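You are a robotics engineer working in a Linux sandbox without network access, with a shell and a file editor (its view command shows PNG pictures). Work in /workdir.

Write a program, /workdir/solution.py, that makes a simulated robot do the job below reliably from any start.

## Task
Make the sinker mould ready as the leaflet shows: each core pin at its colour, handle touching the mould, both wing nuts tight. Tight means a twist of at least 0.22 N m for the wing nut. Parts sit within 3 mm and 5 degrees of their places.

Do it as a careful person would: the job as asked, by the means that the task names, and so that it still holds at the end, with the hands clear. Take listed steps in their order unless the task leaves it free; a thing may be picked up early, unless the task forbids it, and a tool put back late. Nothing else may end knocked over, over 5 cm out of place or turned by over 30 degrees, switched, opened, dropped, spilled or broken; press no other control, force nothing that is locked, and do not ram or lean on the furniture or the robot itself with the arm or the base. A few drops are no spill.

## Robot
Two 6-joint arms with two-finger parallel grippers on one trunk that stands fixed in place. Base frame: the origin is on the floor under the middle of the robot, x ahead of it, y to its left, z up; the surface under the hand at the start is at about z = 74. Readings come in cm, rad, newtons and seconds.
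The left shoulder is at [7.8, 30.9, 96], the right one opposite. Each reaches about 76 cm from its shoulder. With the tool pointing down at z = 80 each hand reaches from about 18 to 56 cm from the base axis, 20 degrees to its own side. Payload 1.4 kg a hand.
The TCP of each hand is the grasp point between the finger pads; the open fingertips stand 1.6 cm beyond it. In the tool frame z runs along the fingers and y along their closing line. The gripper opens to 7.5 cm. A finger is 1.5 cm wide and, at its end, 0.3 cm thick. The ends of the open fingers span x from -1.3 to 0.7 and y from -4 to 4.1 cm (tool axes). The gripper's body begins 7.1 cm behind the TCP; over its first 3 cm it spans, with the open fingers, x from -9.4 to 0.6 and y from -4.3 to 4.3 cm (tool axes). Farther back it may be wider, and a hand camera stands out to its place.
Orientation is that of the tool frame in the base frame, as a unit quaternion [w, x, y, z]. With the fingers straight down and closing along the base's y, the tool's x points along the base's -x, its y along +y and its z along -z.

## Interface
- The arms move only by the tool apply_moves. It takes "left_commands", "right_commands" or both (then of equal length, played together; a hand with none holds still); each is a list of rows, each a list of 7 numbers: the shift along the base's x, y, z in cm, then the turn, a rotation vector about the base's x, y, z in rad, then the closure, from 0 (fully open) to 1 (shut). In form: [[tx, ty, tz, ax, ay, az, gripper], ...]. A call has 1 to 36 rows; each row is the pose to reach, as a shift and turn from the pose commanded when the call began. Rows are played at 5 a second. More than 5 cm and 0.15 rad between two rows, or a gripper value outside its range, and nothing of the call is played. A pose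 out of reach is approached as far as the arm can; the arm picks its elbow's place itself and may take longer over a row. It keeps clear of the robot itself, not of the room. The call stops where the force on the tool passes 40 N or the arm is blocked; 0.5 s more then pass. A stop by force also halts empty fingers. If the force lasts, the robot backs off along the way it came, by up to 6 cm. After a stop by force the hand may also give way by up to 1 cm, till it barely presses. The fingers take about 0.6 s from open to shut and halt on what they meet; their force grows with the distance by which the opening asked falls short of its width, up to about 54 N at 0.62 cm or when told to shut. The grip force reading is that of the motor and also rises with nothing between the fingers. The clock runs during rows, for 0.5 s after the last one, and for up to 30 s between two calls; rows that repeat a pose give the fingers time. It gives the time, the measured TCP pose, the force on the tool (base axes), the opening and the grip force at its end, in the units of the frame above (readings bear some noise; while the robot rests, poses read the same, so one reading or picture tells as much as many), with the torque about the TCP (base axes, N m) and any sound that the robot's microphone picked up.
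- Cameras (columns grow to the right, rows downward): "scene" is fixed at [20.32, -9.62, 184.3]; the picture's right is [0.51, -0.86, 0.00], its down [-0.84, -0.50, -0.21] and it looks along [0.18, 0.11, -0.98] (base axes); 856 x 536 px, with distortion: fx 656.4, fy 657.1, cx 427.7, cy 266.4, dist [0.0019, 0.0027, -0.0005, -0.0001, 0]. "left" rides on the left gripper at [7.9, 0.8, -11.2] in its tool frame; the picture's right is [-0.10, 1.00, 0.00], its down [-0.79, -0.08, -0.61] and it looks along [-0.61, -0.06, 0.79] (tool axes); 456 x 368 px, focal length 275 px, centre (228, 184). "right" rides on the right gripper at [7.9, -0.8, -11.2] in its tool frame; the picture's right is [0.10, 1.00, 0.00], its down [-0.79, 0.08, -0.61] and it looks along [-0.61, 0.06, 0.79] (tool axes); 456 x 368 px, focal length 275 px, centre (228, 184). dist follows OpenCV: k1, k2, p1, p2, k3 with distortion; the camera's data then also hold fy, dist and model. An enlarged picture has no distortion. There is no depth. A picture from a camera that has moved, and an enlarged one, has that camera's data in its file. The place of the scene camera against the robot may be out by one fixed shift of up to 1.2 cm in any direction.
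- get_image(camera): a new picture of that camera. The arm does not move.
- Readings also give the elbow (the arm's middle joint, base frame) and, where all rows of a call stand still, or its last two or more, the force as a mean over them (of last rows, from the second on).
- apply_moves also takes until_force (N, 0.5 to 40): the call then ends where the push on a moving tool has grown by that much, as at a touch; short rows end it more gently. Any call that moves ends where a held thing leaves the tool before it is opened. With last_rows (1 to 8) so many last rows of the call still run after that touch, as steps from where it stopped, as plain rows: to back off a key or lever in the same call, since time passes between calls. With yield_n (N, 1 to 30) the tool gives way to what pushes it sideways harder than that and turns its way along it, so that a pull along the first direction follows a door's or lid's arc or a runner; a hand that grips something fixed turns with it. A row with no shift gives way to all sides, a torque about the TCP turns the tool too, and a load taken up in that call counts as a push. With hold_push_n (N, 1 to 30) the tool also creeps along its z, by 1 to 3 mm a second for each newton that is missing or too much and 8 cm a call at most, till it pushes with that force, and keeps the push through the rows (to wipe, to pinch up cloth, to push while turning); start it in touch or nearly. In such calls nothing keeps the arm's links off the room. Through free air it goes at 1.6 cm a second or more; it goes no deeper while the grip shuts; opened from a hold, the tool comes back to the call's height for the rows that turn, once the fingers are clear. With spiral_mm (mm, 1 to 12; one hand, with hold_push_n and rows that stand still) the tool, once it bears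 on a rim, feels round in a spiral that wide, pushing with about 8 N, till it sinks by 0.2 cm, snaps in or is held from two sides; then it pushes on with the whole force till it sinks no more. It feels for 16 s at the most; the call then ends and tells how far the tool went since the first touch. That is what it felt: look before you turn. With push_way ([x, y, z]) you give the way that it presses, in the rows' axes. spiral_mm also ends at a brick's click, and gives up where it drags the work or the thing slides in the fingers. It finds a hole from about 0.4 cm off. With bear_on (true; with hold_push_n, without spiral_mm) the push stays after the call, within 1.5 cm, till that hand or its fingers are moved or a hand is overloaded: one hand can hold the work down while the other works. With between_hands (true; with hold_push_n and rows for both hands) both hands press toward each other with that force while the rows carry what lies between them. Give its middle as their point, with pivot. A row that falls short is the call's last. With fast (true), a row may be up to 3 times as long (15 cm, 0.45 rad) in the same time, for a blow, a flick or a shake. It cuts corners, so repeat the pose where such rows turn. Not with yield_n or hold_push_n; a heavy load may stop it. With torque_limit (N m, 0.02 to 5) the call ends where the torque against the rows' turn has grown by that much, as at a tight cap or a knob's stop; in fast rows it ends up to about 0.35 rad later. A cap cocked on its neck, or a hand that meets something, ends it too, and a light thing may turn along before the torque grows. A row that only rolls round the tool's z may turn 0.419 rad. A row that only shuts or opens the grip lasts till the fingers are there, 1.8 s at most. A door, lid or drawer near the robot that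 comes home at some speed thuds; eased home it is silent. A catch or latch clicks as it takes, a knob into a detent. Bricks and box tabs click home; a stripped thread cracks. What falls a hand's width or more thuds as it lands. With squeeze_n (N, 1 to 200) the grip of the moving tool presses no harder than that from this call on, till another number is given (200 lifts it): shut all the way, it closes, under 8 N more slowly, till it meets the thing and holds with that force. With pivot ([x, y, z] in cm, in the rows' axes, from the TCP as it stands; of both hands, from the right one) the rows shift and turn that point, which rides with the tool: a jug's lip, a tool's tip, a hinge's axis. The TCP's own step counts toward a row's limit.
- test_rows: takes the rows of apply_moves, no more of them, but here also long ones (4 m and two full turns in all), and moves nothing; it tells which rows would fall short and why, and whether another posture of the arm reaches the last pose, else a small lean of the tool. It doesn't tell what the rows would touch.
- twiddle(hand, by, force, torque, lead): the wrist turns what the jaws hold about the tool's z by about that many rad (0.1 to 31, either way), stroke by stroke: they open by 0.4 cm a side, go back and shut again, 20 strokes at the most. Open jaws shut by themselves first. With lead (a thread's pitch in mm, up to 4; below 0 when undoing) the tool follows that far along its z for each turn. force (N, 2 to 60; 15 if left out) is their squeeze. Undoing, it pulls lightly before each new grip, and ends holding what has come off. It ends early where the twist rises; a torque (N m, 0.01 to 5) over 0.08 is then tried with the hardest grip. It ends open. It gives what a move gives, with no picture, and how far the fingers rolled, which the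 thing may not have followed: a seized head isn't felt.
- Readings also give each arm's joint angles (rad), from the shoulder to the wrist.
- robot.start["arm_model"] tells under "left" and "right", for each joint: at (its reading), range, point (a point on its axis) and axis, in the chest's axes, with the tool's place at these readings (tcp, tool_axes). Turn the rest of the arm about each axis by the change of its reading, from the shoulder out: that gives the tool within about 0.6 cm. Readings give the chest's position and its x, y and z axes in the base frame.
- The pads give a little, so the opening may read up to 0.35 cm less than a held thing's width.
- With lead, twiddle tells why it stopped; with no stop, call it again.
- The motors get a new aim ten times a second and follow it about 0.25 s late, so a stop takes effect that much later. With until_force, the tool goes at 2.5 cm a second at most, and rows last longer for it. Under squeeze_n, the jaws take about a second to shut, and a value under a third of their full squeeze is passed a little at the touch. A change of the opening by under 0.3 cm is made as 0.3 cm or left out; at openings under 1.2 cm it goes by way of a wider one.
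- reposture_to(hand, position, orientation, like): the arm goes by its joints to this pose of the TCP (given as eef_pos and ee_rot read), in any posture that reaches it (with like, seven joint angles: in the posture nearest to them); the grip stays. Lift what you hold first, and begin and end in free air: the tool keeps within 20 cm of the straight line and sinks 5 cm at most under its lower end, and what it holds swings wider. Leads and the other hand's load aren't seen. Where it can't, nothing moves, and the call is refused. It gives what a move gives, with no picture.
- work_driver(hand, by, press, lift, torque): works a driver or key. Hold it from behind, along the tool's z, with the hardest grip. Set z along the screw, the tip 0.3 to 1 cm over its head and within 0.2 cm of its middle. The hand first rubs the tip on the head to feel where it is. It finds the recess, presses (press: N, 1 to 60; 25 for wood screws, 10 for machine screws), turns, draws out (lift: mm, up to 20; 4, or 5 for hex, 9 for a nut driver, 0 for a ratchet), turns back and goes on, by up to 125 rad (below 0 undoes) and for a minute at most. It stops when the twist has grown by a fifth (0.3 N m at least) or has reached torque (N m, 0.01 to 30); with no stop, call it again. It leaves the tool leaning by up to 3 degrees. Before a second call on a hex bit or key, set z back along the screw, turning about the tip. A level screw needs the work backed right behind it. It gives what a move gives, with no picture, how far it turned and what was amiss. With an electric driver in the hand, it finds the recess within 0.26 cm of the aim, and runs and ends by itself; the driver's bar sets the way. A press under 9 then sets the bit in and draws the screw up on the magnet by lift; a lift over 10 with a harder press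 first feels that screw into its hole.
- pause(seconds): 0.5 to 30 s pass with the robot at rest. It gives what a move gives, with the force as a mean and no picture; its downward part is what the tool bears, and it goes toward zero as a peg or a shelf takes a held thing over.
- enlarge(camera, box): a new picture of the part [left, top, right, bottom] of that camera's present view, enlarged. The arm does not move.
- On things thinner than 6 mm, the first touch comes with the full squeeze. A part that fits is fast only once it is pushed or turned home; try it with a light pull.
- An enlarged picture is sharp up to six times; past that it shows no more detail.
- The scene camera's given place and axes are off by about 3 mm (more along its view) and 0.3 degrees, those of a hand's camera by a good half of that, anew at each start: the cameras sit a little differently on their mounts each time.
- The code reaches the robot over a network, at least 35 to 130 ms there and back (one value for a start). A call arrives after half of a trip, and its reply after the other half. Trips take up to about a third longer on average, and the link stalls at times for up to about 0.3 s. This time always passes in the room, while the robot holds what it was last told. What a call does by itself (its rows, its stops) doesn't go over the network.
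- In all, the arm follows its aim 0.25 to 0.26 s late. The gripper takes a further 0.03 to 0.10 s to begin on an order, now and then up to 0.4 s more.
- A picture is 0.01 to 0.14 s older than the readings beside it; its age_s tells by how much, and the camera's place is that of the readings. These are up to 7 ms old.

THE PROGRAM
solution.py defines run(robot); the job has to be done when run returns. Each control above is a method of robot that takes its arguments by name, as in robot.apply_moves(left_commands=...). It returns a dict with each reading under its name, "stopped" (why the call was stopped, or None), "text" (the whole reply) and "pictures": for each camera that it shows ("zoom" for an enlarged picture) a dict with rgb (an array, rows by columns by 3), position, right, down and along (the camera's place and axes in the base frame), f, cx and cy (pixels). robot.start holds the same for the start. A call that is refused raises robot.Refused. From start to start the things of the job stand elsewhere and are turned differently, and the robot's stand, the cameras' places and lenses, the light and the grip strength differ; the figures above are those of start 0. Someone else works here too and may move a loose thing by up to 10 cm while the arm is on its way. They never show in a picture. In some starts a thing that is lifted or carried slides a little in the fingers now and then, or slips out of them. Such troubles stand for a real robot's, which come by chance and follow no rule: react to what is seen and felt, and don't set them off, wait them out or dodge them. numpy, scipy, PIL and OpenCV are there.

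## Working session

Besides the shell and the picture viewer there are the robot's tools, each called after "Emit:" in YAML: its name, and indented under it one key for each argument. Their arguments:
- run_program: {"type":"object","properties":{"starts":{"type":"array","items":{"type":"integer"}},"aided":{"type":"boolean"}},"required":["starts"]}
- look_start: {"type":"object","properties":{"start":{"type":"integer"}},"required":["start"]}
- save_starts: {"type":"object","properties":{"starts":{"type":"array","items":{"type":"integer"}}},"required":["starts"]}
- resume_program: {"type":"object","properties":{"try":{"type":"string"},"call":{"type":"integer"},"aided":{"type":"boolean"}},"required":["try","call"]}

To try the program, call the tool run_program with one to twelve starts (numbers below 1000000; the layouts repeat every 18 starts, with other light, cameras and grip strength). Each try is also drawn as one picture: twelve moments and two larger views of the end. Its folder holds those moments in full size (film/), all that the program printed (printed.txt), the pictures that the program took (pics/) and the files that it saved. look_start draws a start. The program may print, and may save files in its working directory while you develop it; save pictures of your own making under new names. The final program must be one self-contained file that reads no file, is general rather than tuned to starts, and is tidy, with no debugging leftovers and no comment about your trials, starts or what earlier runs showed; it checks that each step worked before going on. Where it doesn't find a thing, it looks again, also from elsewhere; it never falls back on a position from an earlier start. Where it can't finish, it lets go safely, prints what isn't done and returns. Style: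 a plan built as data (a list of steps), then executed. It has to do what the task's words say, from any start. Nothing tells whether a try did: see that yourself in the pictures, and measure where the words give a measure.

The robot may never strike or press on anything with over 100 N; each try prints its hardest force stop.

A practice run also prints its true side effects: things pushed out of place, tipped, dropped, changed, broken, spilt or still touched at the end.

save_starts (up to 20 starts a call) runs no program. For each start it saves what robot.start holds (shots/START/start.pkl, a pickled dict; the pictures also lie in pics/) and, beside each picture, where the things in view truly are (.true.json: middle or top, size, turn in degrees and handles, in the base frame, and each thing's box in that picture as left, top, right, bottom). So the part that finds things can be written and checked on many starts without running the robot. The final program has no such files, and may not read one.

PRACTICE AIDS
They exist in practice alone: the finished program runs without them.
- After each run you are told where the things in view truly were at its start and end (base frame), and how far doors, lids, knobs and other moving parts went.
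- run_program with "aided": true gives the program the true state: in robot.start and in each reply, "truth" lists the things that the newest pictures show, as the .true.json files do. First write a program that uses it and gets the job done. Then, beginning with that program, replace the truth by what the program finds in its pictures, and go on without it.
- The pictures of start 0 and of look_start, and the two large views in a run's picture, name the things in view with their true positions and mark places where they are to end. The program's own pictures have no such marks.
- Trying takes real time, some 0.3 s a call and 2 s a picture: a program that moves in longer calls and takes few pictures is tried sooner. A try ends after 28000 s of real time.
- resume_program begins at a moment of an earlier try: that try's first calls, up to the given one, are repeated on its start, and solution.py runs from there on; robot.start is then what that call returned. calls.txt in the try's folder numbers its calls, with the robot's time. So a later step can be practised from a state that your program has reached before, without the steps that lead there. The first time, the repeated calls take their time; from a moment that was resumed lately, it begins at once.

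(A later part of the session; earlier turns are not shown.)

```bash
cd /workdir/dev; cat p70_parts.py p40_shapes.py
```

```text
# ---------------------------------------------------------------- loose parts and how to hold them

FLIP = frame(R=rot(EX * math.pi))
SPINS = [frame(R=rot(EZ * a)) for a in np.radians(np.arange(0, 360, 15))]
HUB, TIPS = 1.66, 4.12
PAINTS = {'red': vec(1, -1.5, 0.5, 0, 0), 'yellow': BRASS, 'blue': vec(-1, 0, 1, 0, 0)}

# A pinch: the point between the pads and the closing direction in the part's frame, the width there,
# the depths to which the fingertips may pass that point, and a cost.
Pinch = namedtuple('Pinch', 'point closing width depths cost')
# A kind of part. alike are the turns that leave it the same. rests are its poses on a level surface, the one in
# which it is fitted first; it finds its way to them from as far off as sway (degrees). leans are other poses.
# It is fitted with one of its pinches; the makeshifts only serve to bring it to the table.
Kind = namedtuple('Kind', 'name shape look mass alike rests sway pinches makeshifts leans', defaults=[[], []])


def all_round(point, width, depths):
    return [Pinch(vec(*point), S[:3, 1], width, depths, 0) for S in SPINS]


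def resting(shape, tilt, roll=0.0):
    """The shape's pose on a level surface at z = 0, tipped about its x axis and rolled about its z (degrees)."""
    R = rot(EX * rad(tilt)) @ rot(EZ * rad(roll))
    return frame((0, 0, -(shape.points @ R[2]).min()), R)


def top_pinches():
    pinches = []
    for slant in np.radians([0, 8, -8, 14, -14, 19, -19, 24, -24, 29, -29, 34, -34]):
        c, s = math.cos(slant), abs(math.sin(slant))
        depth = abs(2.8 * s - 0.7 * c) + 0.5 if slant else 0.55
        cost = 0.6 + 3 * abs(abs(slant) - rad(14)) if slant else 0
        pinches += across((0, 0, 0.7), rot(EX * slant)[:, 1], 5.6 * c + 1.4 * s, (depth,), cost)
    return pinches


def across(point, closing, width, depths, cost):
    """A pinch, with the hand either way round."""
    return [Pinch(vec(*point), way * closing, width, depths, cost) for way in (-1, 1)]


def nut_kind():
    hub = [pinch for a in (0, 12, -12, 24, -24) for pinch in across((0, 0, 0.65), rot(EZ * rad(a))[:, 1], HUB, (0.55,), abs(a) / 60)]
    tips = [pinch for a in (0, 8, -8) for pinch in across((0, 0, 1.27), rot(EZ * rad(a))[:, 0], TIPS, (0.9, 0.65, 0.42), 1 + abs(a) / 10)]
    wings = [pinch for x in (-1.75, 1.75) for pinch in across((x, 0, 1.4), EY, 0.32, (0.6,), 3)]
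    faces = [pinch for y in (-0.62, 0.62) for pinch in across((0, y, 0.54), EZ, 1.08, (0.38, 0.17), 3)]
    rests = [resting(NUT, *turns) for turns in ((0, 0), (90, 0), (90, 20), (90, -20), (128, 0))]
    leans = [resting(NUT, tilt, roll) for tilt in (22, 45, 68, 110, 150, 180) for roll in range(0, 180, 30)]
    return Kind('nut', NUT, BRASS, 0.02, SPINS[::12], rests, 28, hub, tips + wings + faces, leans)


SPOOL = SPINS + [FLIP @ spin for spin in SPINS]
KINDS = {
    'dowel': Kind('dowel', DOWEL, BRASS, 0.02, SPOOL, [resting(DOWEL, 0), resting(DOWEL, 90)], 8,
                  all_round((0, 0, 0.85), 1.0, (0.7, 0.42)) + all_round((0, 0, -0.85), 1.0, (0.7, 0.42)), across((0, 0, 0), EZ, 2.8, (0.42,), 3)),
    'washer': Kind('washer', WASHER, ANY, 0.01, SPOOL, [resting(WASHER, 0)], 20, all_round((0, 0, 0), 2.2, (0.6, 0.42, 0.2))),
    'nut': nut_kind(),
    'top': Kind('top', TOP, GREY, 0.54, SPINS[:1], [resting(TOP, 0)], 0, top_pinches()),
    **{colour + ' pin': Kind('pin', shape, PAINTS[colour], 0.01, SPINS, [resting(shape, 93)], 4, all_round((0, 0, -1.35), 1.44, (0.65, 0.45)))
       for colour, shape in PINS.items()}}

# The spans of close-ups. That of the washer is wide enough for the two edges of its chamfer to merge.
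CLOSE_UPS = {name: 10 if name == 'washer' else 2 * kind.shape.radius + 2.5 for name, kind in KINDS.items()}
STOCK = {name: 1 if name == 'top' else 2 for name in KINDS}


class Part:
    """A loose thing. Its pose is kept against a fixture's, so that it follows corrections of that."""

    def __init__(self, name, anchor, T, spread):
        self.name, self.kind, self.shape, self.home = name, KINDS[name], KINDS[name].shape, False
        self.put(anchor, T, spread)

    def put(self, anchor, T, spread):
        self.anchor, self.local, self.spread = anchor, inv(anchor.T) @ T, spread

    @property
    def T(self):
        return self.anchor.T @ self.local

    def middle(self):
        return apply(self.T, self.shape.solids[0].middle)


Sighting = namedtuple('Sighting', 'T spread quality count')


def sight(view, others, shape, T, spread, reach=0.0):
    """Fits a part in a view, looking for it up to reach cm to the side."""
    start = None
    if reach:
        pixels = reach * view.f / norm(T[:3, 3] - view.camera[:3, 3])
        start = slide(view, shape, T, pixels, others, max(1.0, pixels / 16))[0]
    fitted = fit([view], shape, T, spread, others, (10, 6, 4, 3, 3), start, 0.4 if shape.radius < 10 else 0.05)
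    return Sighting(fitted.T, np.linalg.inv(np.linalg.inv(spread) + fitted.information), fitted.quality, fitted.count)


def righting(kind, rest, T):
    """The least turn that tips a part from its pose T into a pose of rest."""
    ups = np.array([T[:3, :3] @ alike[:3, :3] @ rest[2, :3] for alike in kind.alike])
    return rotvec(turn_between(ups[ups[:, 2].argmax()], EZ))


def standing(shape, R, spot):
    """The shape, turned so, with its lowest point at the height of a spot and its middle over it."""
    return frame(spot - np.r_[R[:2, :3] @ shape.solids[0].middle, (shape.points @ R[2, :3]).min()], R)


def at_rest(kind, rest, T, spot):
    """The pose in which a part comes to rest at a spot from its pose T."""
    return standing(kind.shape, rot(righting(kind, rest, T)) @ T[:3, :3], spot)


def likely_poses(kind, at):
    """Poses in which a part may lie with its middle over a point of a level surface."""
    return [standing(kind.shape, spin @ rest, at) for rest in kind.rests + kind.leans
            for spin in SPINS[:1 if abs(rest[2, 2]) > 0.99 and kind.alike is SPOOL else None]]


def tool_for(point, closing, lean, depth):
    """The tool frame that holds a point between the pads, leaning about the closing direction.

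    The lowest corner of the fingertips passes the point by depth."""
    down = unit(closing * closing[2] - EZ)
    z = rot(-closing * lean) @ down
    s, c = abs(math.sin(lean)), math.cos(lean)
    x = max(0.0, FINGER_FRONT - depth / (s + c)) * min(1.0, abs(lean) / rad(20))
    in_tool = vec(math.copysign(x, lean), 0, FINGER[0, 0] - (depth - (FINGER_FRONT - x) * s) / c)
    R = np.array([np.cross(closing, z), closing, z]).T
    return frame(point - R @ in_tool, R)


def way_out(T):
    """The steepest way up that leads along the fingers' faces."""
    return unit(EZ - T[:3, 1] * T[2, 1])


def strain(arm, T):
    """How awkward a tool frame is for the arm; infinite where it can't take it."""
    q = inverse(arm.hand, T)[0]
    if q[2] < rad(-62):
        return math.inf
    q = q - arm.error()
    if (q < LOWEST + 0.05).any() or (q > HIGHEST - 0.02).any() or q[2] < rad(-55):
        return math.inf
    return (max(0, -25 - deg(q[2])) / 17) ** 2 + (tilt_of(T @ FLIP) / rad(35)) ** 2 + (q[5] / rad(110)) ** 4 + (q[4] / rad(50)) ** 2


def clearance(T, width, things, floor=TABLE):
    """The least distance of the hand from the table and from (shape, frame) pairs."""
    skin = gripper_skin(round(width, 1))
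    P = apply(T, skin[:, :3])
    least = P[:, 2] - floor
    low = P[:, 2] < TABLE + 9
    for shape, at in things:
        if norm(at[:3, 3] - T[:3, 3]) < shape.radius + 16:
            least[low] = np.minimum(least[low], shape.distances(at, P[low]))
    return float((least - skin[:, 3]).min())


def crowding(T, width, things, spare):
    """The cost of the hand's nearness to things, and the opening to use: the widest that has as much room."""
    options = []
    for extra in spare:
        opening = min(width + extra, JAWS)
        room = clearance(T, opening, things)
        options.append((math.inf if room < -0.04 else 3 * max(0.0, 0.4 - room) + 0.4 * (spare[0] - extra), opening))
        if room > 0.4:
            break
    return min(options)


Move = namedtuple('Move', 'cost arm pick width opening goal release')
HOVER = 3.5


def placings(arm, held, goals, width, things):
    """The best of the (frame, cost) goals for a part held so (its frame in the tool's): cost, goal, opening to let go."""
    ranked = []
    for i, (goal, cost) in enumerate(goals):
        T = goal @ inv(held)
        cost += strain(arm, T) + max(0.0, deg(tilt_of(T @ FLIP)) - 38) / 3 if T[2, 2] < -0.55 else math.inf
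        if cost < math.inf and strain(arm, shifted(T, 0.6 * HOVER * EZ)) < math.inf:
            ranked.append((cost, i, T))
    best = (math.inf, None, None)
    for cost, i, T in sorted(ranked, key=lambda r: r[:2]):
        if cost >= best[0]:
            break
        crowd, opening = crowding(T, width, things, (1.4, 0.8))
        middle = goals[i][0][:3, 3]
        sightline = middle + np.outer(np.arange(2, 6, 0.4), unit(apply(T, arm.eye()[:3, 3]) - middle))
        crowd += 2 * max(0.0, 0.6 - min(shape.distances(at, sightline).min() for shape, at in things))
        if cost + crowd < best[0]:
            best = (cost + crowd, goals[i][0], opening)
    return best


def blindness(arm, held):
    """The cost of holding the top so that it hides the mould's front from the hand's camera."""
    _, y, z = apply(inv(held), arm.eye()[:3, 3])
    return 15 * max(0.0, (y + 2.8) / (z - TOP_THICK) - 0.3)


def best_move(arms, kind, pose, goals, things, bound=math.inf, firm=False):
    """The cheapest way for one of the arms to take a part from its pose to a goal.

    goals gives the (frame, cost) pairs for a way of holding the part."""
    picks = []
    for pinch in kind.pinches + kind.makeshifts * (not firm):
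        closing = pose[:3, :3] @ pinch.closing
        if abs(closing[2]) > 0.65:
            continue
        for lean in np.radians([-42, -35, -25, -12, 0, 8, 16, 24, 30, 36, 42, 46]):
            for rank, depth in enumerate(pinch.depths):
                T = tool_for(apply(pose, pinch.point), closing, lean, depth)
                for arm in arms:
                    cost = strain(arm, T) + pinch.cost + 0.5 * rank
                    if cost < bound and T[2, 2] < -0.6:
                        picks.append((cost, len(picks), arm, T, pinch))
    best, known = None, {}
    for cost, _, arm, T, pinch in sorted(picks, key=lambda p: p[:2]):
        if cost >= bound:
            break
        held = inv(T) @ pose
        key = (arm.hand, pinch.width, *np.round(held[:3, :3] if kind.name == 'top' else held[:3, 2], 2).ravel(), *np.round(held[:3, 3], 1))
        if key not in known:
            known[key] = placings(arm, held, goals(held), pinch.width, things), held
        cost += known[key][0][0] + (blindness(arm, held) if firm and kind.name == 'top' else 0)
        if cost >= bound or strain(arm, shifted(T, HOVER * way_out(T))) == math.inf:
            continue
        if clearance(T, pinch.width + 0.2, [(kind.shape, pose)], 0) < -0.02:
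            continue
        crowd, opening = crowding(T, pinch.width, things, (2.4, 1.7, 1.1))
        if cost + crowd < bound:
            (_, goal, release), like = known[key]
            bound = cost + crowd
            best = Move(bound, arm, T, pinch.width, opening, goal @ inv(like) @ held, release)
    return best


def set_downs(kind, rest, spot, seat, held):
    """The (frame, cost) goals from which a part that is held so comes to a rest at a spot, the liker its seat the better."""
    tip, goals = righting(kind, rest, DOWN @ held[:3, :3]), []
    for sway in {min(norm(tip), rad(kind.sway) * share) for share in (0, 0.5, 1)}:
        R = rot(tip - unit(tip) * sway) @ DOWN @ held[:3, :3]
        for spin in SPINS:
            pose = standing(kind.shape, spin[:3, :3] @ R, spot)
            axis = 0 if kind.name == 'top' else 2
            askew = 1 - pose[:3, axis] @ seat[:3, axis] if kind.name in ('top', 'pin') else 0
            goals.append((pose, 4 * askew + 1.2 * (sway / rad(kind.sway + 1)) ** 2))
    return goals


Route = namedtuple('Route', 'cost move stop')
STOP = 4.0


def best_route(arms, kind, pose, seats, spots, things, stops, bound=math.inf):
    """The cheapest way to one of the (frame, cost) seats with up to so many stops on the table: its cost and first move,
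    and the pose in which the part lies after that if it is a stop."""
    move = best_move(arms, kind, pose, lambda held: seats, things, bound, firm=True)
    best = move and Route(move.cost, move, None)
    for spot in spots if 0 < stops <= len(kind.rests) else []:
        bound, rest = best.cost if best else bound, kind.rests[stops - 1]
        move = best_move(arms, kind, pose, functools.partial(set_downs, kind, rest, spot, seats[0][0]), things, bound - STOP - 1)
        if move:
            stop = at_rest(kind, rest, move.goal, spot)
            onward = best_route(arms, kind, stop, seats, spots, things, stops - 1, bound - STOP - move.cost)
            best = Route(move.cost + STOP + onward.cost, move, stop) if onward else best
    return best
# ---------------------------------------------------------------- the things (cm)
# Boards and mould: x along the length to the robot's right, y away from the robot, z up.

TABLE, BOARD, BLOCK = 74.0, 1.2, 3.0
GROOVES = (np.arange(6) - 2.5) * 3.0
HOLES = {side: vec(-9.8 * s, 1.6, 0) for side, s in SIDE.items()}
STUDS = {side: vec(-11.4 * s, -0.6, 0) for side, s in SIDE.items()}
STUD_TOP, TOP_THICK, WASHER_THICK = 3.3, 1.4, 0.4
SHAFTS = {'red': 0.115, 'yellow': 0.16, 'blue': 0.21}
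ORANGE = vec(0.7, -0.2, -0.7, 0, 0)
SHEET = rot(EX * rad(58)) @ EY


def label_place(i):
    return vec(GROOVES[i], -6.8, -2.18)


def make_mould():
    """The origin is the middle of the block's upper face."""
    solids = [box((-12.8, 12.8), (-2.8, 2.8), (-2.2, 0)), box((-14, 14), (-7.8, 3.4), (-BLOCK, -2.2)),
              box((-8.97, 8.97), (-5.19, -4.21), (-2.2, -0.83))]
    marks = line((-13.7, -7.75, -2.33), (13.7, -7.75, -2.33), [EZ], weight=0.3)
    marks += line((-12.7, -2.8, -2.18), (12.7, -2.8, -2.18), [-EY], weight=0.3)
    for y in (-5.19, -4.21):
        marks += line((-8.9, y, -0.83), (8.9, y, -0.83), [EZ], weight=0.3, step=0.45)
    for side, s in (('left', -1), ('right', 1)):
        solids.append(turned([(0, 0.4), (STUD_TOP - 0.2, 0.4), (STUD_TOP, 0.29)], STUDS[side], n=16))
        marks += line((12.8 * s, -2.8, 0), (12.8 * s, 2.8, 0), [EZ, s * EX], -s * EX, BRIGHT, step=0.2)
        marks += line((12.8 * s, -2.8, -0.1), (12.8 * s, -2.8, -2.1), [-EY, s * EX])
        marks += line((14 * s, -7.4, -2.33), (14 * s, 2.9, -2.33), [EZ], weight=0.3)
        marks += ring(HOLES[side], 0.516, DARK, n=24) + ring(STUDS[side] + STUD_TOP * EZ, 0.29, weight=0.5, n=16)
        for a, b in zip([-12.8, *(GROOVES + 0.5)], [*(GROOVES - 0.5), 12.8]):
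            marks += line((a, 2.8 * s, 0), (b, 2.8 * s, 0), [EZ, s * EY], -s * EY, BRIGHT, step=0.25)
        for i in range(6):
            at = label_place(i)
            marks += line(at + (1.28 * s, -0.5, 0), at + (1.28 * s, 0.5, 0), [EZ], -s * EX, COLOUR, step=0.2)
            marks += line(at + (-1, 0.745 * s, 0), at + (1, 0.745 * s, 0), [EZ], -s * EY, COLOUR, step=0.25)
    return Shape(solids, marks)


def make_top():
    """The origin is the middle of the lower face."""
    h, marks = TOP_THICK, line((-12.8, -2.8, 0), (12.8, -2.8, 0), [-EY], weight=0.5)
    for side, s in (('left', -1), ('right', 1)):
        marks += line((12.8 * s, -2.8, h), (12.8 * s, 2.8, h), [EZ, s * EX], step=0.2)
        marks += line((12.8 * s, -2.8, 0), (12.8 * s, 2.8, 0), [s * EX], weight=0.5)
        marks += line((-12.8, 2.8 * s, h), (12.8, 2.8 * s, h), [EZ, s * EY])
        marks += line((12.8 * s, -2.8, 0.1), (12.8 * s, -2.8, h - 0.1), [-EY, s * EX], step=0.2)
        marks += ring(HOLES[side] + h * EZ, 0.537) + ring(STUDS[side] + h * EZ, 0.467)
        marks += line((9 * s, -2.8, 0.68), (9 * s, -2.8, 1.1), [-EY], -s * EX, ORANGE, step=0.1)
        marks += line((-8.8, -2.8, 0.89 + 0.31 * s), (8.8, -2.8, 0.89 + 0.31 * s), [-EY], -s * EZ, ORANGE)
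    for x in GROOVES:
        marks += ring(vec(x, 0, h), 0.67, weight=0.5)
    return Shape([box((-12.8, 12.8), (-2.8, 2.8), (0, h))], marks)


def make_board(x, y, free):
    """A board whose edges show up to y = free."""
    marks = []
    for s in (-1, 1):
        marks += line((x * s, -y, 1.12), (x * s, free, 1.12), [EZ], -s * EX, BRIGHT, step=0.3)
        if s * y <= free:
            marks += line((-x, y * s, 1.12), (x, y * s, 1.12), [EZ], -s * EY, BRIGHT, step=0.4)
    return [box((-x, x), (-y, y), (0, BOARD))], marks


SLOTS = [frame(((i - 2.5) * 3.6, -2.9, 2.85), turn_between(EZ, EY)) for i in range(6)]
HOLDERS = [vec(x, 7.2, BOARD) for x in (-4, 4)]
WASHER_PEGS = [vec(x, -4.5, 2.1) for x in (-10, -5)]
TOP_REST = frame((0, 4.5, 2.2))


def make_pin_board():
    solids, marks = make_board(12, 9.5, 9.5)
    for y0, y1, z, slot in ((0.9, 1.5, 3.0, 0.3), (-5.72, -5.12, 2.5, 0.85)):
        for i in range(7):
            a, b = max(-10.8, (i - 3.5) * 3.6 + slot), min(10.8, (i - 2.5) * 3.6 - slot)
            solids.append(box((a, b), (y0, y1), (BOARD, z)))
            marks += line((a, y0, z), (b, y0, z), [EZ], weight=0.5) + line((a, y1, z), (b, y1, z), [EZ], weight=0.5)
    for at in HOLDERS:
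        solids.append(turned([(0, 1.1), (0.78, 1.1)], at, n=16))
        marks += ring(at + 0.78 * EZ, 1.09, weight=0.5) + ring(at + 0.78 * EZ, 0.555)
    return Shape(solids, marks)


def make_clamp_board(free):
    solids, marks = make_board(13.5, 8.5, free)
    solids += [turned([(BOARD, 0.35), (top, 0.35)], vec(x, -4.5, 0), n=8) for x, top in ((-10, 2.4), (-5, 2.4), (2, 1.95), (9.5, 1.95))]
    solids += [box((x - 0.5, x + 0.5), (1.0, 8.0), (BOARD, 2.2)) for x in (-6, 6)]
    return Shape(solids, marks)


def make_leaflet():
    """The origin is the middle of the lower edge of the sheet, which leans back."""
    face, marks = unit(np.cross(EX, SHEET)), line((-21, 0, 0.1), (21, 0, 0.1), [-EY, EZ], SHEET, BRIGHT, step=0.6)
    for s in (-1, 1):
        marks += line(21 * s * EX, 21 * s * EX + 20 * SHEET, [face], -s * EX, BRIGHT, step=0.6)
    return Shape([Solid([x * EX + corner for x in (-21, 21) for corner in (0 * EY, 19 * EY, 29.7 * SHEET)])], marks)


def make_pin(r):
    """The origin is the handle's shoulder, and z runs along the shaft."""
    return Shape([turned([(-3.1, 0.47), (-2.8, 0.72), (-0.2, 0.72), (0, 0.52)], look=COLOUR, n=24),
                  turned([(0, r), (6.0, r), (6.3, 0.7 * r)], look=GREY, n=12)])


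def make_nut():
    """The origin is the middle of the lower face, and x runs along the wings."""
    wing = [(0.7, 0.25), (1.14, 0.25), (1.96, 1.04), (2.06, 1.27), (1.95, 1.72), (1.76, 1.9), (1.53, 1.88), (0.7, 1.1)]
    hub = turned([(0, 0.8), (0.04, 0.83), (1.04, 0.83), (1.08, 0.8)], look=BRASS)
    wings = [Solid([(s * x, y, z) for x, z in wing for y in (-0.16, 0.16)], BRASS) for s in (-1, 1)]
    return Shape([hub] + wings, ring(1.08 * EZ, 0.43, n=24) + ring(0 * EZ, 0.46, n=24, normal=-EZ))


FINGER = np.array([(1.6, -0.62, 0.275), (-1.14, -2.65, 0.75), (-5.5, -4.7, 2.5), (-7.1, -5.6, 2.6)])  # z, back edge, thickness
FINGER_FRONT = 0.61


@functools.lru_cache(64)
def make_gripper(width):
    """Fingers and body in the tool frame."""
    solids = [box((-9.4, 0.6), (-6.5, 6.5), (-13, -6.4))]
    for s in (-1, 1):
        cuts = [[(x, s * (width / 2 + y), z) for x in (back, FINGER_FRONT) for y in (0, thick)] for z, back, thick in FINGER]
        solids += [Solid(cuts[0] + cuts[1], DARK), Solid(cuts[1] + cuts[2], DARK), Solid(cuts[2] + cuts[3])]
    return Shape(solids)


@functools.lru_cache(64)
def gripper_skin(width):
    """Points all over the hand, its camera and wrist, each with the extra room that it wants."""
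    points = []
    for z in np.r_[np.arange(1.6, -1.2, -0.25), np.arange(-1.5, -7, -0.6)]:
        back, thick = (np.interp(-z, -FINGER[:, 0], FINGER[:, i]) for i in (1, 2))
        for x in np.linspace(back, FINGER_FRONT, int((FINGER_FRONT - back) / (0.25 if z > -1.2 else 0.6)) + 2):
            points += [(x, s * (width / 2 + y), z, 0) for s in (-1, 1) for y in (0, thick)]
    for xs, ys, zs in (((-9.4, 0.6), (-5.5, 5.5), (-10, -7.1)), ((6.6, 9.2), (-2, 2), (-12.7, -9.9)), ((-9, 0), (-4, 4), (-26, -14))):
        points += [(x, y, z, 0.5) for x in np.linspace(*xs, 6) for y in np.linspace(*ys, 6) for z in zs]
    return np.array(points)


MOULD, TOP, PIN_BOARD, NUT, LEAFLET = make_mould(), make_top(), make_pin_board(), make_nut(), make_leaflet()
CLAMP_BOARD, BARE_BOARD = make_clamp_board(3), make_clamp_board(8.5)  # With the top on it, and without.
LABELS, STRIPE = Shape([box((-9, 9), (-7.6, -6), (-2.2, -2.18))]), Shape([box((-9, 9), (-2.82, -2.8), (0.55, 1.25))])
CLOSED_MOULD = Shape(MOULD.solids + TOP.solids, np.vstack([MOULD.marks, TOP.marks]))
PINS = {colour: make_pin(r) for colour, r in SHAFTS.items()}
DOWEL = Shape([turned([(-1.4, 0.41), (-1.17, 0.5), (1.17, 0.5), (1.4, 0.41)], look=BRASS)],
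              ring(1.4 * EZ, 0.41, weight=0.7) + ring(-1.4 * EZ, 0.41, weight=0.7, normal=-EZ))
WASHER = Shape([turned([(-0.2, 1.04), (-0.14, 1.1), (0.14, 1.1), (0.2, 1.04)])],
               [row for s in (-1, 1) for r, z, n in ((0.44, 0.2, 28), (1.07, 0.17, 64)) for row in ring(s * z * EZ, r, n=n, normal=s * EZ)])
```

```bash
cd /workdir/dev; cat p80_work.py
```

```text
# ---------------------------------------------------------------- looking at the bench

SURVEY = ((44, 20, 99, -15, 15), (44, 40, 99, 10, 15), (36, 42, 98, 15, 3), (37, 16, 98, -25, 3))
LOOK_AGAIN = ((50, 30, 97, 0, 22), (44, 8, 95, -35, 20), (38, 50, 97, 35, 10), (28, 28, 95, 0, 0), (28, 8, 93, -45, 0))
PARK = (27, 48, 97, 30, 5)
TRAVEL = 87.0


class OutOfSight(Trouble):
    """No camera can be brought to look at a place."""


class Bench:
    """The arms, and what is known of the things before them."""

    def __init__(self, robot):
        self.robot, self.belief = robot, Belief()
        self.arms = {hand: Arm(robot, self.belief, hand) for hand in SIDE}
        self.mould = Fixture(self.belief, 'mould', MOULD, TABLE + BLOCK)
        self.pin_board = Fixture(self.belief, 'pin board', PIN_BOARD, TABLE)
        self.clamp_board = Fixture(self.belief, 'clamp board', CLAMP_BOARD, TABLE)
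        self.fixtures = (self.mould, self.pin_board, self.clamp_board)
        self.parts, self.active, self.holding, self.held = [], None, None, None
        self.last_seen, self.origins, self.leaflet = vec(45, 0, TABLE), {}, flat(85, 0, TABLE, -math.pi / 2)

    def things(self, but=None):
        """(shape, frame) of all that is known, bar one thing and what is in the hand."""
        known = [f for f in self.fixtures if f.found] + [p for p in self.parts if p is not self.holding]
        return [(thing.shape, thing.T) for thing in known if thing is not but]

    def obstacles(self, but=None):
        return self.things(but) + [(LEAFLET, self.leaflet)]

    def in_view(self, arm, but=None):
        """All that may hide a thing from the arm's camera."""
        carried_along = [(self.holding.shape, arm.tool() @ self.held)] if self.holding not in (None, but) else []
        return [arm.gripper()] + carried_along + self.things(but)

    def first_solid(self, points, but=None):
        """The first of the points that lies in the table or in one of the large things."""
        inside = [shape.distances(T, points) <= 0 for shape, T in self.things(but) if shape.radius > 10]
        return points[np.any(inside + [points[:, 2] <= TABLE], axis=0).argmax()]

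    def floor_under(self, point, but=None):
        """The height of the surface that bears a part at a point."""
        for board, nests in ((self.pin_board, HOLDERS), (self.clamp_board, np.subtract(WASHER_PEGS, WASHER_THICK / 2 * EZ))):
            for nest in apply(board.T, nests):
                if board.found and norm((nest - point)[:2]) < 0.7:
                    return nest[2]
        column = np.outer(np.arange(TABLE + 4.625, TABLE - 0.1, -0.05), EZ) + point * (1, 1, 0)
        return float(np.median([self.first_solid(column + 0.6 * S[:3, 0], but)[2] for S in SPINS[::5]])) + 0.025

    def nearest_fixture(self, point):
        return min((f for f in self.fixtures if f.found), key=lambda f: norm(f.T[:3, 3] - point))

    # Getting about.

    def raised(self, arm, T):
        """T at travelling height, drawn in toward the shoulder as far as it has to be. A heavy thing is kept low and near."""
        heavy, inward = arm.payload > HEAVY, (shoulder(arm.hand) - T[:3, 3]) * (1, 1, 0)
        T = shifted(T, max(0.0, TRAVEL - 2 * heavy - T[2, 3]) * EZ)
        for d in np.array([0, 0.7, 1.5, 2.5, 4]) + heavy * np.clip(norm(inward) - 48, 0, 5):
            if strain(arm, shifted(T, d * unit(inward))) < math.inf:
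                return shifted(T, d * unit(inward))
        return T

    def park(self, arm):
        arm.swing_to(self.raised(arm, arm.tool()), posed(arm.hand, *PARK))
        if self.active is arm:
            self.active = None

    def travel(self, arm, T):
        """Brings the arm to T over everything, once the other arm is out of the way."""
        if self.active not in (None, arm):
            self.park(self.active)
        if self.active is None:
            arm.resync()  # A stop of either arm resets the commanded poses of both.
        self.active = arm
        start = arm.tool()
        way = gap(T, start)
        near = norm(way[:2]) < 1.5 and norm(way[3:]) < 0.2
        via = [self.raised(arm, end) for end in (start, T) if end[2, 3] < TRAVEL - (3 if arm.payload > HEAVY else 0.5) and not near]
        arm.swing_to(*via, T)

    def vantage(self, arm, point, distance, bearing=0.0):
        """A tool frame from which the camera has a clear view of a point, turned by about bearing degrees."""
        to = point - shoulder(arm.hand)
        options = []
        for turn, lean, far in itertools.product((0, 20, -20), (0, 10, 20, 30, 40), (0, 3, 7, 12)):
            R = rot(EZ * (math.atan2(to[1], to[0]) + rad(bearing + turn))) @ rot(-EY * rad(lean)) @ DOWN
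            T = frame(point - R @ (arm.eye()[:3, 3] + (distance + far) * vec(-0.35, 0, 0.94)), R)
            if T[2, 3] > TABLE + 9.5:
                options.append((strain(arm, T) + far / 4 + abs(turn) / 20, len(options), T))
        for cost, _, T in sorted(options, key=lambda option: option[:2]):
            if cost < math.inf and clearance(T, arm.width, self.obstacles()) > 1:
                return cost, T
        return math.inf, None

    def go_and_see(self, point, distance, bearing=0.0, arm=None):
        """Takes a picture of a point with the arm that does it best, and returns that arm."""
        options = [(*self.vantage(a, point, distance, bearing), a) for a in ([arm] if arm else self.arms.values())]
        cost, T, arm = min(options, key=lambda option: option[0] + (option[2] is not self.active))
        if cost == math.inf:
            raise OutOfSight('no view of %s' % np.round(point))
        self.travel(arm, T)
        self.look(arm)
        return arm

    # Fixtures.

    def look(self, arm, close=None):
        """Takes a picture, and corrects the belief by the fixtures in it. Tells which of them it saw.

        close is a point and a size for an enlarged picture as well."""
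        views = [arm.picture()] + ([arm.zoom(*close)] if close else [])
        arm.views, seen = views, []
        for fixture in sorted(self.fixtures, key=lambda f: norm(f.T[:3, 3] - arm.tool()[:3, 3])):
            if fixture.found and (not seen or arm.tool()[2, 3] > TRAVEL):
                fitted = fixture.measure(arm, views, self.in_view(arm, fixture))
                if fitted:
                    fixture.accept(arm, fitted)
                    seen.append(fixture)
        return seen

    def overview(self, arm):
        """The arm's last picture, with a mask of what the hand hides."""
        view = arm.wide.moved(arm.camera())
        return view, cv2.dilate(silhouette(view, *arm.gripper()), np.ones((7, 7)))

    def survey(self, arm, poses):
        """Overviews from above."""
        pictures = []
        for pose in poses:
            self.travel(arm, posed(arm.hand, *pose))
            self.look(arm)
            arm.check_mount(arm.wide)
            pictures.append(self.overview(arm))
        return pictures

    def sweeps(self, near):
        """Sets of overviews, taken as they are asked for: first round a point, then of the whole bench."""
        with contextlib.suppress(OutOfSight):
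            yield [self.overview(self.go_and_see(near, 32, bearing)) for bearing in (30, -30)]
        for poses in (SURVEY, LOOK_AGAIN):
            for arm in sorted(self.arms.values(), key=lambda a: -SIDE[a.hand] * near[1]):
                yield self.survey(arm, poses)

    def locate(self, fixture, arm, pictures):
        """Finds a fixture in the pictures and makes sure of it from nearer by."""
        taken = [f.T for f in self.fixtures if f.found and f is not fixture]

        def free(x, y):
            return functools.reduce(np.logical_and, [np.hypot(x - T[0, 3], y - T[1, 3]) > 18 for T in taken], x > 32)

        guesses = [sketch_search(view, hidden, fixture.sketch, fixture.z, free) for view, hidden in pictures]
        for _, guess in sorted(guesses, key=lambda g: -g[0])[:3]:
            fixture.found = False
            T = self.vantage(arm, guess[:3, 3], 36)[1]
            if T is None:
                continue
            self.travel(arm, T)
            view = arm.picture()
            guess = sketch_search(*self.overview(arm), fixture.sketch, fixture.z, free)[1]
            fits = []
            for turn in (0, 4, -4, 8, -8):
                fixture.forget(guess @ flat(0, 0, 0, rad(turn)))
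                fits.append(fixture.measure(arm, [view], self.in_view(arm, fixture)))
            fitted = max(filter(None, fits), key=lambda f: f.quality * math.sqrt(f.count), default=None)
            if fitted and fitted.count > 90:
                fixture.forget(fitted.T)
                fixture.accept(arm, fitted)
                return True
        return False

    def find(self, arm, *fixtures):
        """Searches for fixtures with this arm, and with the other and from other sides if need be."""
        for poses in (SURVEY, LOOK_AGAIN):
            for seeker in sorted(self.arms.values(), key=lambda a: a is not arm):
                pictures = self.survey(seeker, poses)
                for fixture in fixtures:
                    if not fixture.found and self.locate(fixture, seeker, pictures):
                        self.calibrate(seeker, fixture)
                if all(fixture.found for fixture in fixtures):
                    return
        raise Trouble('the %s could not be found' % next(f.name for f in fixtures if not f.found))

    def calibrate(self, arm, fixture):
        """Looks at a fixture from several sides."""
        for x, distance, bearing in ((0, 30, 40), (6, 19, 0), (0, 26, -40), (-6, 19, 10)):
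            with contextlib.suppress(OutOfSight):
                self.go_and_see(apply(fixture.T, (x, 0, 0)), distance, bearing, arm)

    def find_leaflet(self):
        """Finds the leaflet that stands behind the mould, so that the hands keep off it."""
        self.leaflet = self.mould.T @ frame((0, 15, -BLOCK))
        for bearing in (0, 25, -25):
            arm = self.go_and_see(apply(self.mould.T, (0, 9, 0)), 40, bearing)
            view, hidden = self.overview(arm)
            T = sketch_search(view, hidden, SKETCHES['leaflet'], TABLE, lambda x, y: (x > self.mould.T[0, 3]) & (abs(y) < 40))[1]
            seen = sight(view, self.in_view(arm), LEAFLET, T, spread_of((1.5, 1.5, 0.2), (0.3, 0.3, 4)), 1.5)
            if seen.quality > 0.6 and seen.count > 50:
                self.leaflet = seen.T
                return

    def check_fixtures(self, fixtures):
        """Searches anew for those of the fixtures that do not show where they were."""
        for fixture in fixtures:
            looks = (self.go_and_see(apply(fixture.T, -2.5 * EY), *view) for view in ((32, 0), (36, 30), (36, -30)))
            if not any(fixture.measure(arm, arm.views, self.in_view(arm, fixture)) for arm in looks):
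                last, fixture.found = fixture.T, False
                try:
                    self.find(self.active, fixture)
                except Trouble:
                    fixture.forget(last, vec(2, 2, rad(8)))
                    fixture.found = True
                    raise

    def top_is_off(self):
        """From now on all of the clamp board shows."""
        self.clamp_board.shape, self.clamp_board.sketch = BARE_BOARD, SKETCHES['bare board']

    # Loose parts.

    def add_part(self, name, T, spread):
        self.parts.append(Part(name, self.nearest_fixture(T[:3, 3]), T, spread))
        return self.parts[-1]

    def settled(self, part, seen):
        """The sighting, put right by the surface that the part rests on if it lies in a pose of rest."""
        T, floor = seen.T, self.floor_under(apply(seen.T, part.shape.solids[0].middle), part)
        for rest in part.kind.rests:
            tip = righting(part.kind, rest, T)
            miss = vec(floor + rest[2, 3] - T[2, 3], tip[0], tip[1])
            S = seen.spread[2:5, 2:5] + np.diag([0.12, rad(2), rad(2)]) ** 2
            if miss @ np.linalg.solve(S, miss) < 12:
                gain = seen.spread[:, 2:5] @ np.linalg.inv(S)
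                return seen._replace(T=nudge(T, gain @ miss), spread=seen.spread - gain @ seen.spread[2:5])
        return seen

    def close_up(self, arm, part):
        view = arm.zoom(part.middle(), CLOSE_UPS[part.name]) if part.shape.radius < 10 else arm.wide.moved(arm.camera())
        return view, self.in_view(arm, part)

    def observe(self, arm, part, reach=0.7):
        """Corrects a part's pose from where the arm last looked. Tells whether the part is there."""
        view, others = self.close_up(arm, part)
        spread = part.spread + part.anchor.doubt(arm, part.middle())
        seen = sight(view, others, part.shape, part.T, spread, reach)
        if seen.quality < 0.75:
            wider = sight(view, others, part.shape, part.T, spread + spread_of(0.4, 2), reach + 0.7)
            seen = wider if wider.quality > seen.quality + 0.12 else seen
        if seen.quality < 0.55 or seen.count < 20:
            return False
        part.put(part.anchor, *self.settled(part, seen)[:2])
        return True

    def decoys(self, view, look):
        """A mask of where known things show that may pass for a part with this look."""
        known = [(LEAFLET, self.leaflet), (LABELS, self.mould.T)] + [(STRIPE, part.T) for part in self.parts if part.name == 'top']
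        known = known[:1 if look is ANY else None] + [(part.shape, part.T) for part in self.parts if part.kind.look is look]
        width = 2 * round(0.45 * view.f / (view.camera[2, 3] - TABLE)) + 1
        return cv2.dilate(np.max([silhouette(view, shape, T) for shape, T in known], axis=0), np.ones((width, width)))

    def has_room(self, shape, T):
        """Whether a part can lie so, for the table, the labels and the other parts."""
        core = shape.solids[0]
        others = [(part.shape, part.T) for part in self.parts] + [(LABELS, self.mould.T)]
        room = min(other.distances(at, apply(T, core.middle[None]))[0] for other, at in others)
        return room > -0.5 * core.distance(core.middle) and apply(T, shape.points)[:, 2].min() > TABLE - 1

    def leads(self, pictures, name, near):
        """Points of surfaces over which a part of this name may show, bar known things; the most promising first."""
        found, look = [], KINDS[name].look
        for view, hidden in pictures:
            hidden = hidden | self.decoys(view, look)
            if name == 'top':
                sketched = sketch_search(view, hidden | silhouette(view, MOULD, self.mould.T), SKETCHES['top'], TABLE, lambda x, y: x > 20, 90)
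                guesses = [sketched] + [(0.8, T) for T in stripes(view, hidden, TABLE + 1)]
                marks = [(score, view.project(T[:3, 3] + TOP_THICK * EZ)) for score, T in guesses]
            else:
                marks = rings(view, hidden) if name == 'washer' else spots(view, hidden, look)
            for strength, pixel in marks:
                ray = view.on_level(pixel, TABLE + 0.8) - view.camera[:3, 3]
                point = self.first_solid(view.camera[:3, 3] - 0.8 * EZ + np.outer(np.linspace(0.5, 1.01, 120), ray))
                if 20 < point[0] < 82 and abs(point[1]) < 72:
                    found.append((strength / (1 + norm((point - near)[:2]) / 30), point))
        points = [part.middle() for part in self.parts if part.kind.look is look]
        known = len(points)
        for _, point in sorted(found, key=lambda f: -f[0]):
            if all(norm((point - other)[:2]) > (2 if i < known else 3) for i, other in enumerate(points)):
                points.append(point)
        return points[known:]

    def guesses(self, arm, point, names):
        """A view round a point of a surface, and the likeliest (name, pose) of a part that lies there."""
        if names == ['top']:
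            view, hidden = self.overview(arm)
            T = sketch_search(view, hidden, SKETCHES['top'], point[2], lambda x, y: np.hypot(x - point[0], y - point[1]) < 10, 90)[1]
            poses = [T @ flat(x, 0, 0, turn) for x in (0, 3, -3) for turn in (0, math.pi)]
            tips = [frame((0, -2.8, 0.9), rot(EX * rad(angle))) @ frame((0, 2.8, -0.9)) for angle in (0, 22, -22)]
            poses += [T @ tip for z in (0.5, 3, 5.5) for T in stripes(view, hidden, TABLE + z) for tip in tips if norm((T[:3, 3] - point)[:2]) < 13]
            return view, [('top', T) for T in poses]
        view = arm.zoom(point + 0.8 * EZ, max(CLOSE_UPS[name] for name in names) + 2)
        look = KINDS[names[0]].look
        hidden = self.decoys(view, look)
        ranked = [(score, name, T) for name in names
                  for score, T in match(view, hidden, KINDS[name].shape, look, likely_poses(KINDS[name], point), 2.2)[:8]]
        return view, [(name, T) for _, name, T in sorted(ranked, key=lambda r: -r[0])]

    def recognise(self, point, names):
        """Looks at a place from two sides, and gives the part of one of these names that lies there, or None."""
        arm, views, guesses, large = None, [], [], names == ['top']
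        for bearing in (28, -28):
            if guesses and not large:
                point = apply(guesses[0][1], KINDS[guesses[0][0]].shape.solids[0].middle)
            point = vec(*point[:2], self.floor_under(point))
            arm = self.go_and_see(point, 34 if large else 18, bearing, arm)
            view, likely = self.guesses(arm, point, names)
            guesses += [(name, T, len(views)) for name, T in likely]
            views.append((view, self.in_view(arm)))
        best, found = 0.0, None
        for name, T, first in guesses:
            shape, seen, fits = KINDS[name].shape, Sighting(T, spread_of((1.0, 1.0, 1.0 if large else 0.5), 15), 0, 0), []
            for turn, reach in enumerate((1.3 if large else 0.2, 1.3, 1.0, 1.0)):
                seen = sight(*views[(first + turn) % 2], shape, seen.T, seen.spread + spread_of(0.15, 0.5), reach)
                fits.append(seen)
            score, count = fits[2].quality * fits[3].quality, fits[2].count + fits[3].count
            likely = score > 0.5 and count > 400 if large else score > 0.3
            if likely and score * math.sqrt(count) > best and self.has_room(shape, seen.T):
                best, found = score * math.sqrt(count), (name, seen)
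        if found is None:
            return None
        part = self.add_part(found[0], found[1].T, found[1].spread)
        part.put(part.anchor, *self.settled(part, found[1])[:2])
        return part

    def loose(self, name):
        return [part for part in self.parts if part.name == name and not part.home]

    def missing(self, name):
        return STOCK[name] - sum(part.name == name for part in self.parts)

    def hunt(self, name, near, count):
        """Searches the bench, beginning near a point, for so many more parts of this name."""
        look, left = KINDS[name].look, self.missing(name) - count
        for pictures in self.sweeps(near) if count else ():
            for point in self.leads(pictures, name, near)[:4]:
                if all(norm((point - p.middle())[:2]) > 2 for p in self.parts if p.kind.look is look):
                    with contextlib.suppress(OutOfSight):
                        self.recognise(point, [other for other in KINDS if KINDS[other].look is look and self.missing(other)])
                if self.missing(name) <= left:
                    return

    def refind(self, part):
        """Forgets a part's pose, and looks for it afresh: where it was, then all round."""
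        self.parts.remove(part)
        self.last_seen = part.middle()
        with contextlib.suppress(OutOfSight):
            if self.recognise(self.last_seen, [part.name]):
                return
        self.hunt(part.name, self.last_seen, 1)

    def expect(self, arm, name, T, spread):
        """The part, if it shows where it is kept."""
        part = self.add_part(name, T, spread)
        if not self.observe(arm, part):
            self.parts.remove(part)

    def stock_pins(self):
        board = self.pin_board
        for slots in (SLOTS[:3], SLOTS[3:]):
            arm = self.go_and_see(board.T[:3, :3] @ vec(slots[1][0, 3], -2, 2) + board.T[:3, 3], 24, arm=self.arms['left'])
            for slot in slots:
                handle = apply(board.T @ slot, np.outer(np.linspace(-2.5, -0.6, 9), EZ))
                colour = paint_at(arm.wide.moved(arm.camera()), handle)
                if colour:
                    self.expect(arm, colour + ' pin', board.T @ slot, spread_of((0.1, 0.3, 0.1), 2, board.T))
        arm = self.go_and_see(apply(board.T, (0, 6, 2)), 22, arm=self.arms['left'])
        for at in HOLDERS:
            self.expect(arm, 'dowel', board.T @ frame(at + 1.4 * EZ), spread_of((0.08, 0.08, 0.03), 2))

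    def stock_clamps(self):
        board = self.clamp_board
        arm = self.go_and_see(apply(board.T, (-3, 1, 2)), 30, arm=self.arms['right'])
        self.expect(arm, 'top', board.T @ TOP_REST, spread_of((0.4, 0.4, 0.1), (0.5, 0.5, 2)))
        if self.missing('top'):
            self.top_is_off()
        for at in WASHER_PEGS:
            self.expect(arm, 'washer', board.T @ frame(at), spread_of(0.1, 1))

    def read_labels(self):
        """The colour of each groove's label."""
        for bearing in (0, 25, -25):
            arm = self.go_and_see(apply(self.mould.T, (0, -5, -2)), 26, bearing)
            face = np.array([(x, y, 0) for x in np.linspace(-1.1, 1.1, 9) for y in (-0.55, -0.3, 0, 0.3)])
            colours = [paint_at(arm.wide.moved(arm.camera()), apply(self.mould.T, label_place(i) + face), 0.05) for i in range(6)]
            if all(colours.count(colour) == STOCK[colour + ' pin'] for colour in TINTS):
                return colours
        raise Trouble('the labels could not be read')

    def take_stock(self):
        """Finds the fixtures and the parts, and gives the labels' colours."""
        left, right = self.arms['left'], self.arms['right']
        self.parts = []
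        for arm in (left, right):
            arm.resync()
            self.park(arm)
        self.find(right, self.mould, self.clamp_board)
        self.find_leaflet()
        colours = self.read_labels()
        self.stock_clamps()
        self.find(left, self.pin_board)
        self.calibrate(left, self.mould)
        self.origins = {fixture.name: fixture.T for fixture in self.fixtures}
        self.stock_pins()
        for name, kind in KINDS.items():
            self.hunt(name, (self.pin_board if kind.name in ('dowel', 'pin') else self.clamp_board).T[:3, 3], self.missing(name))
        return colours
```

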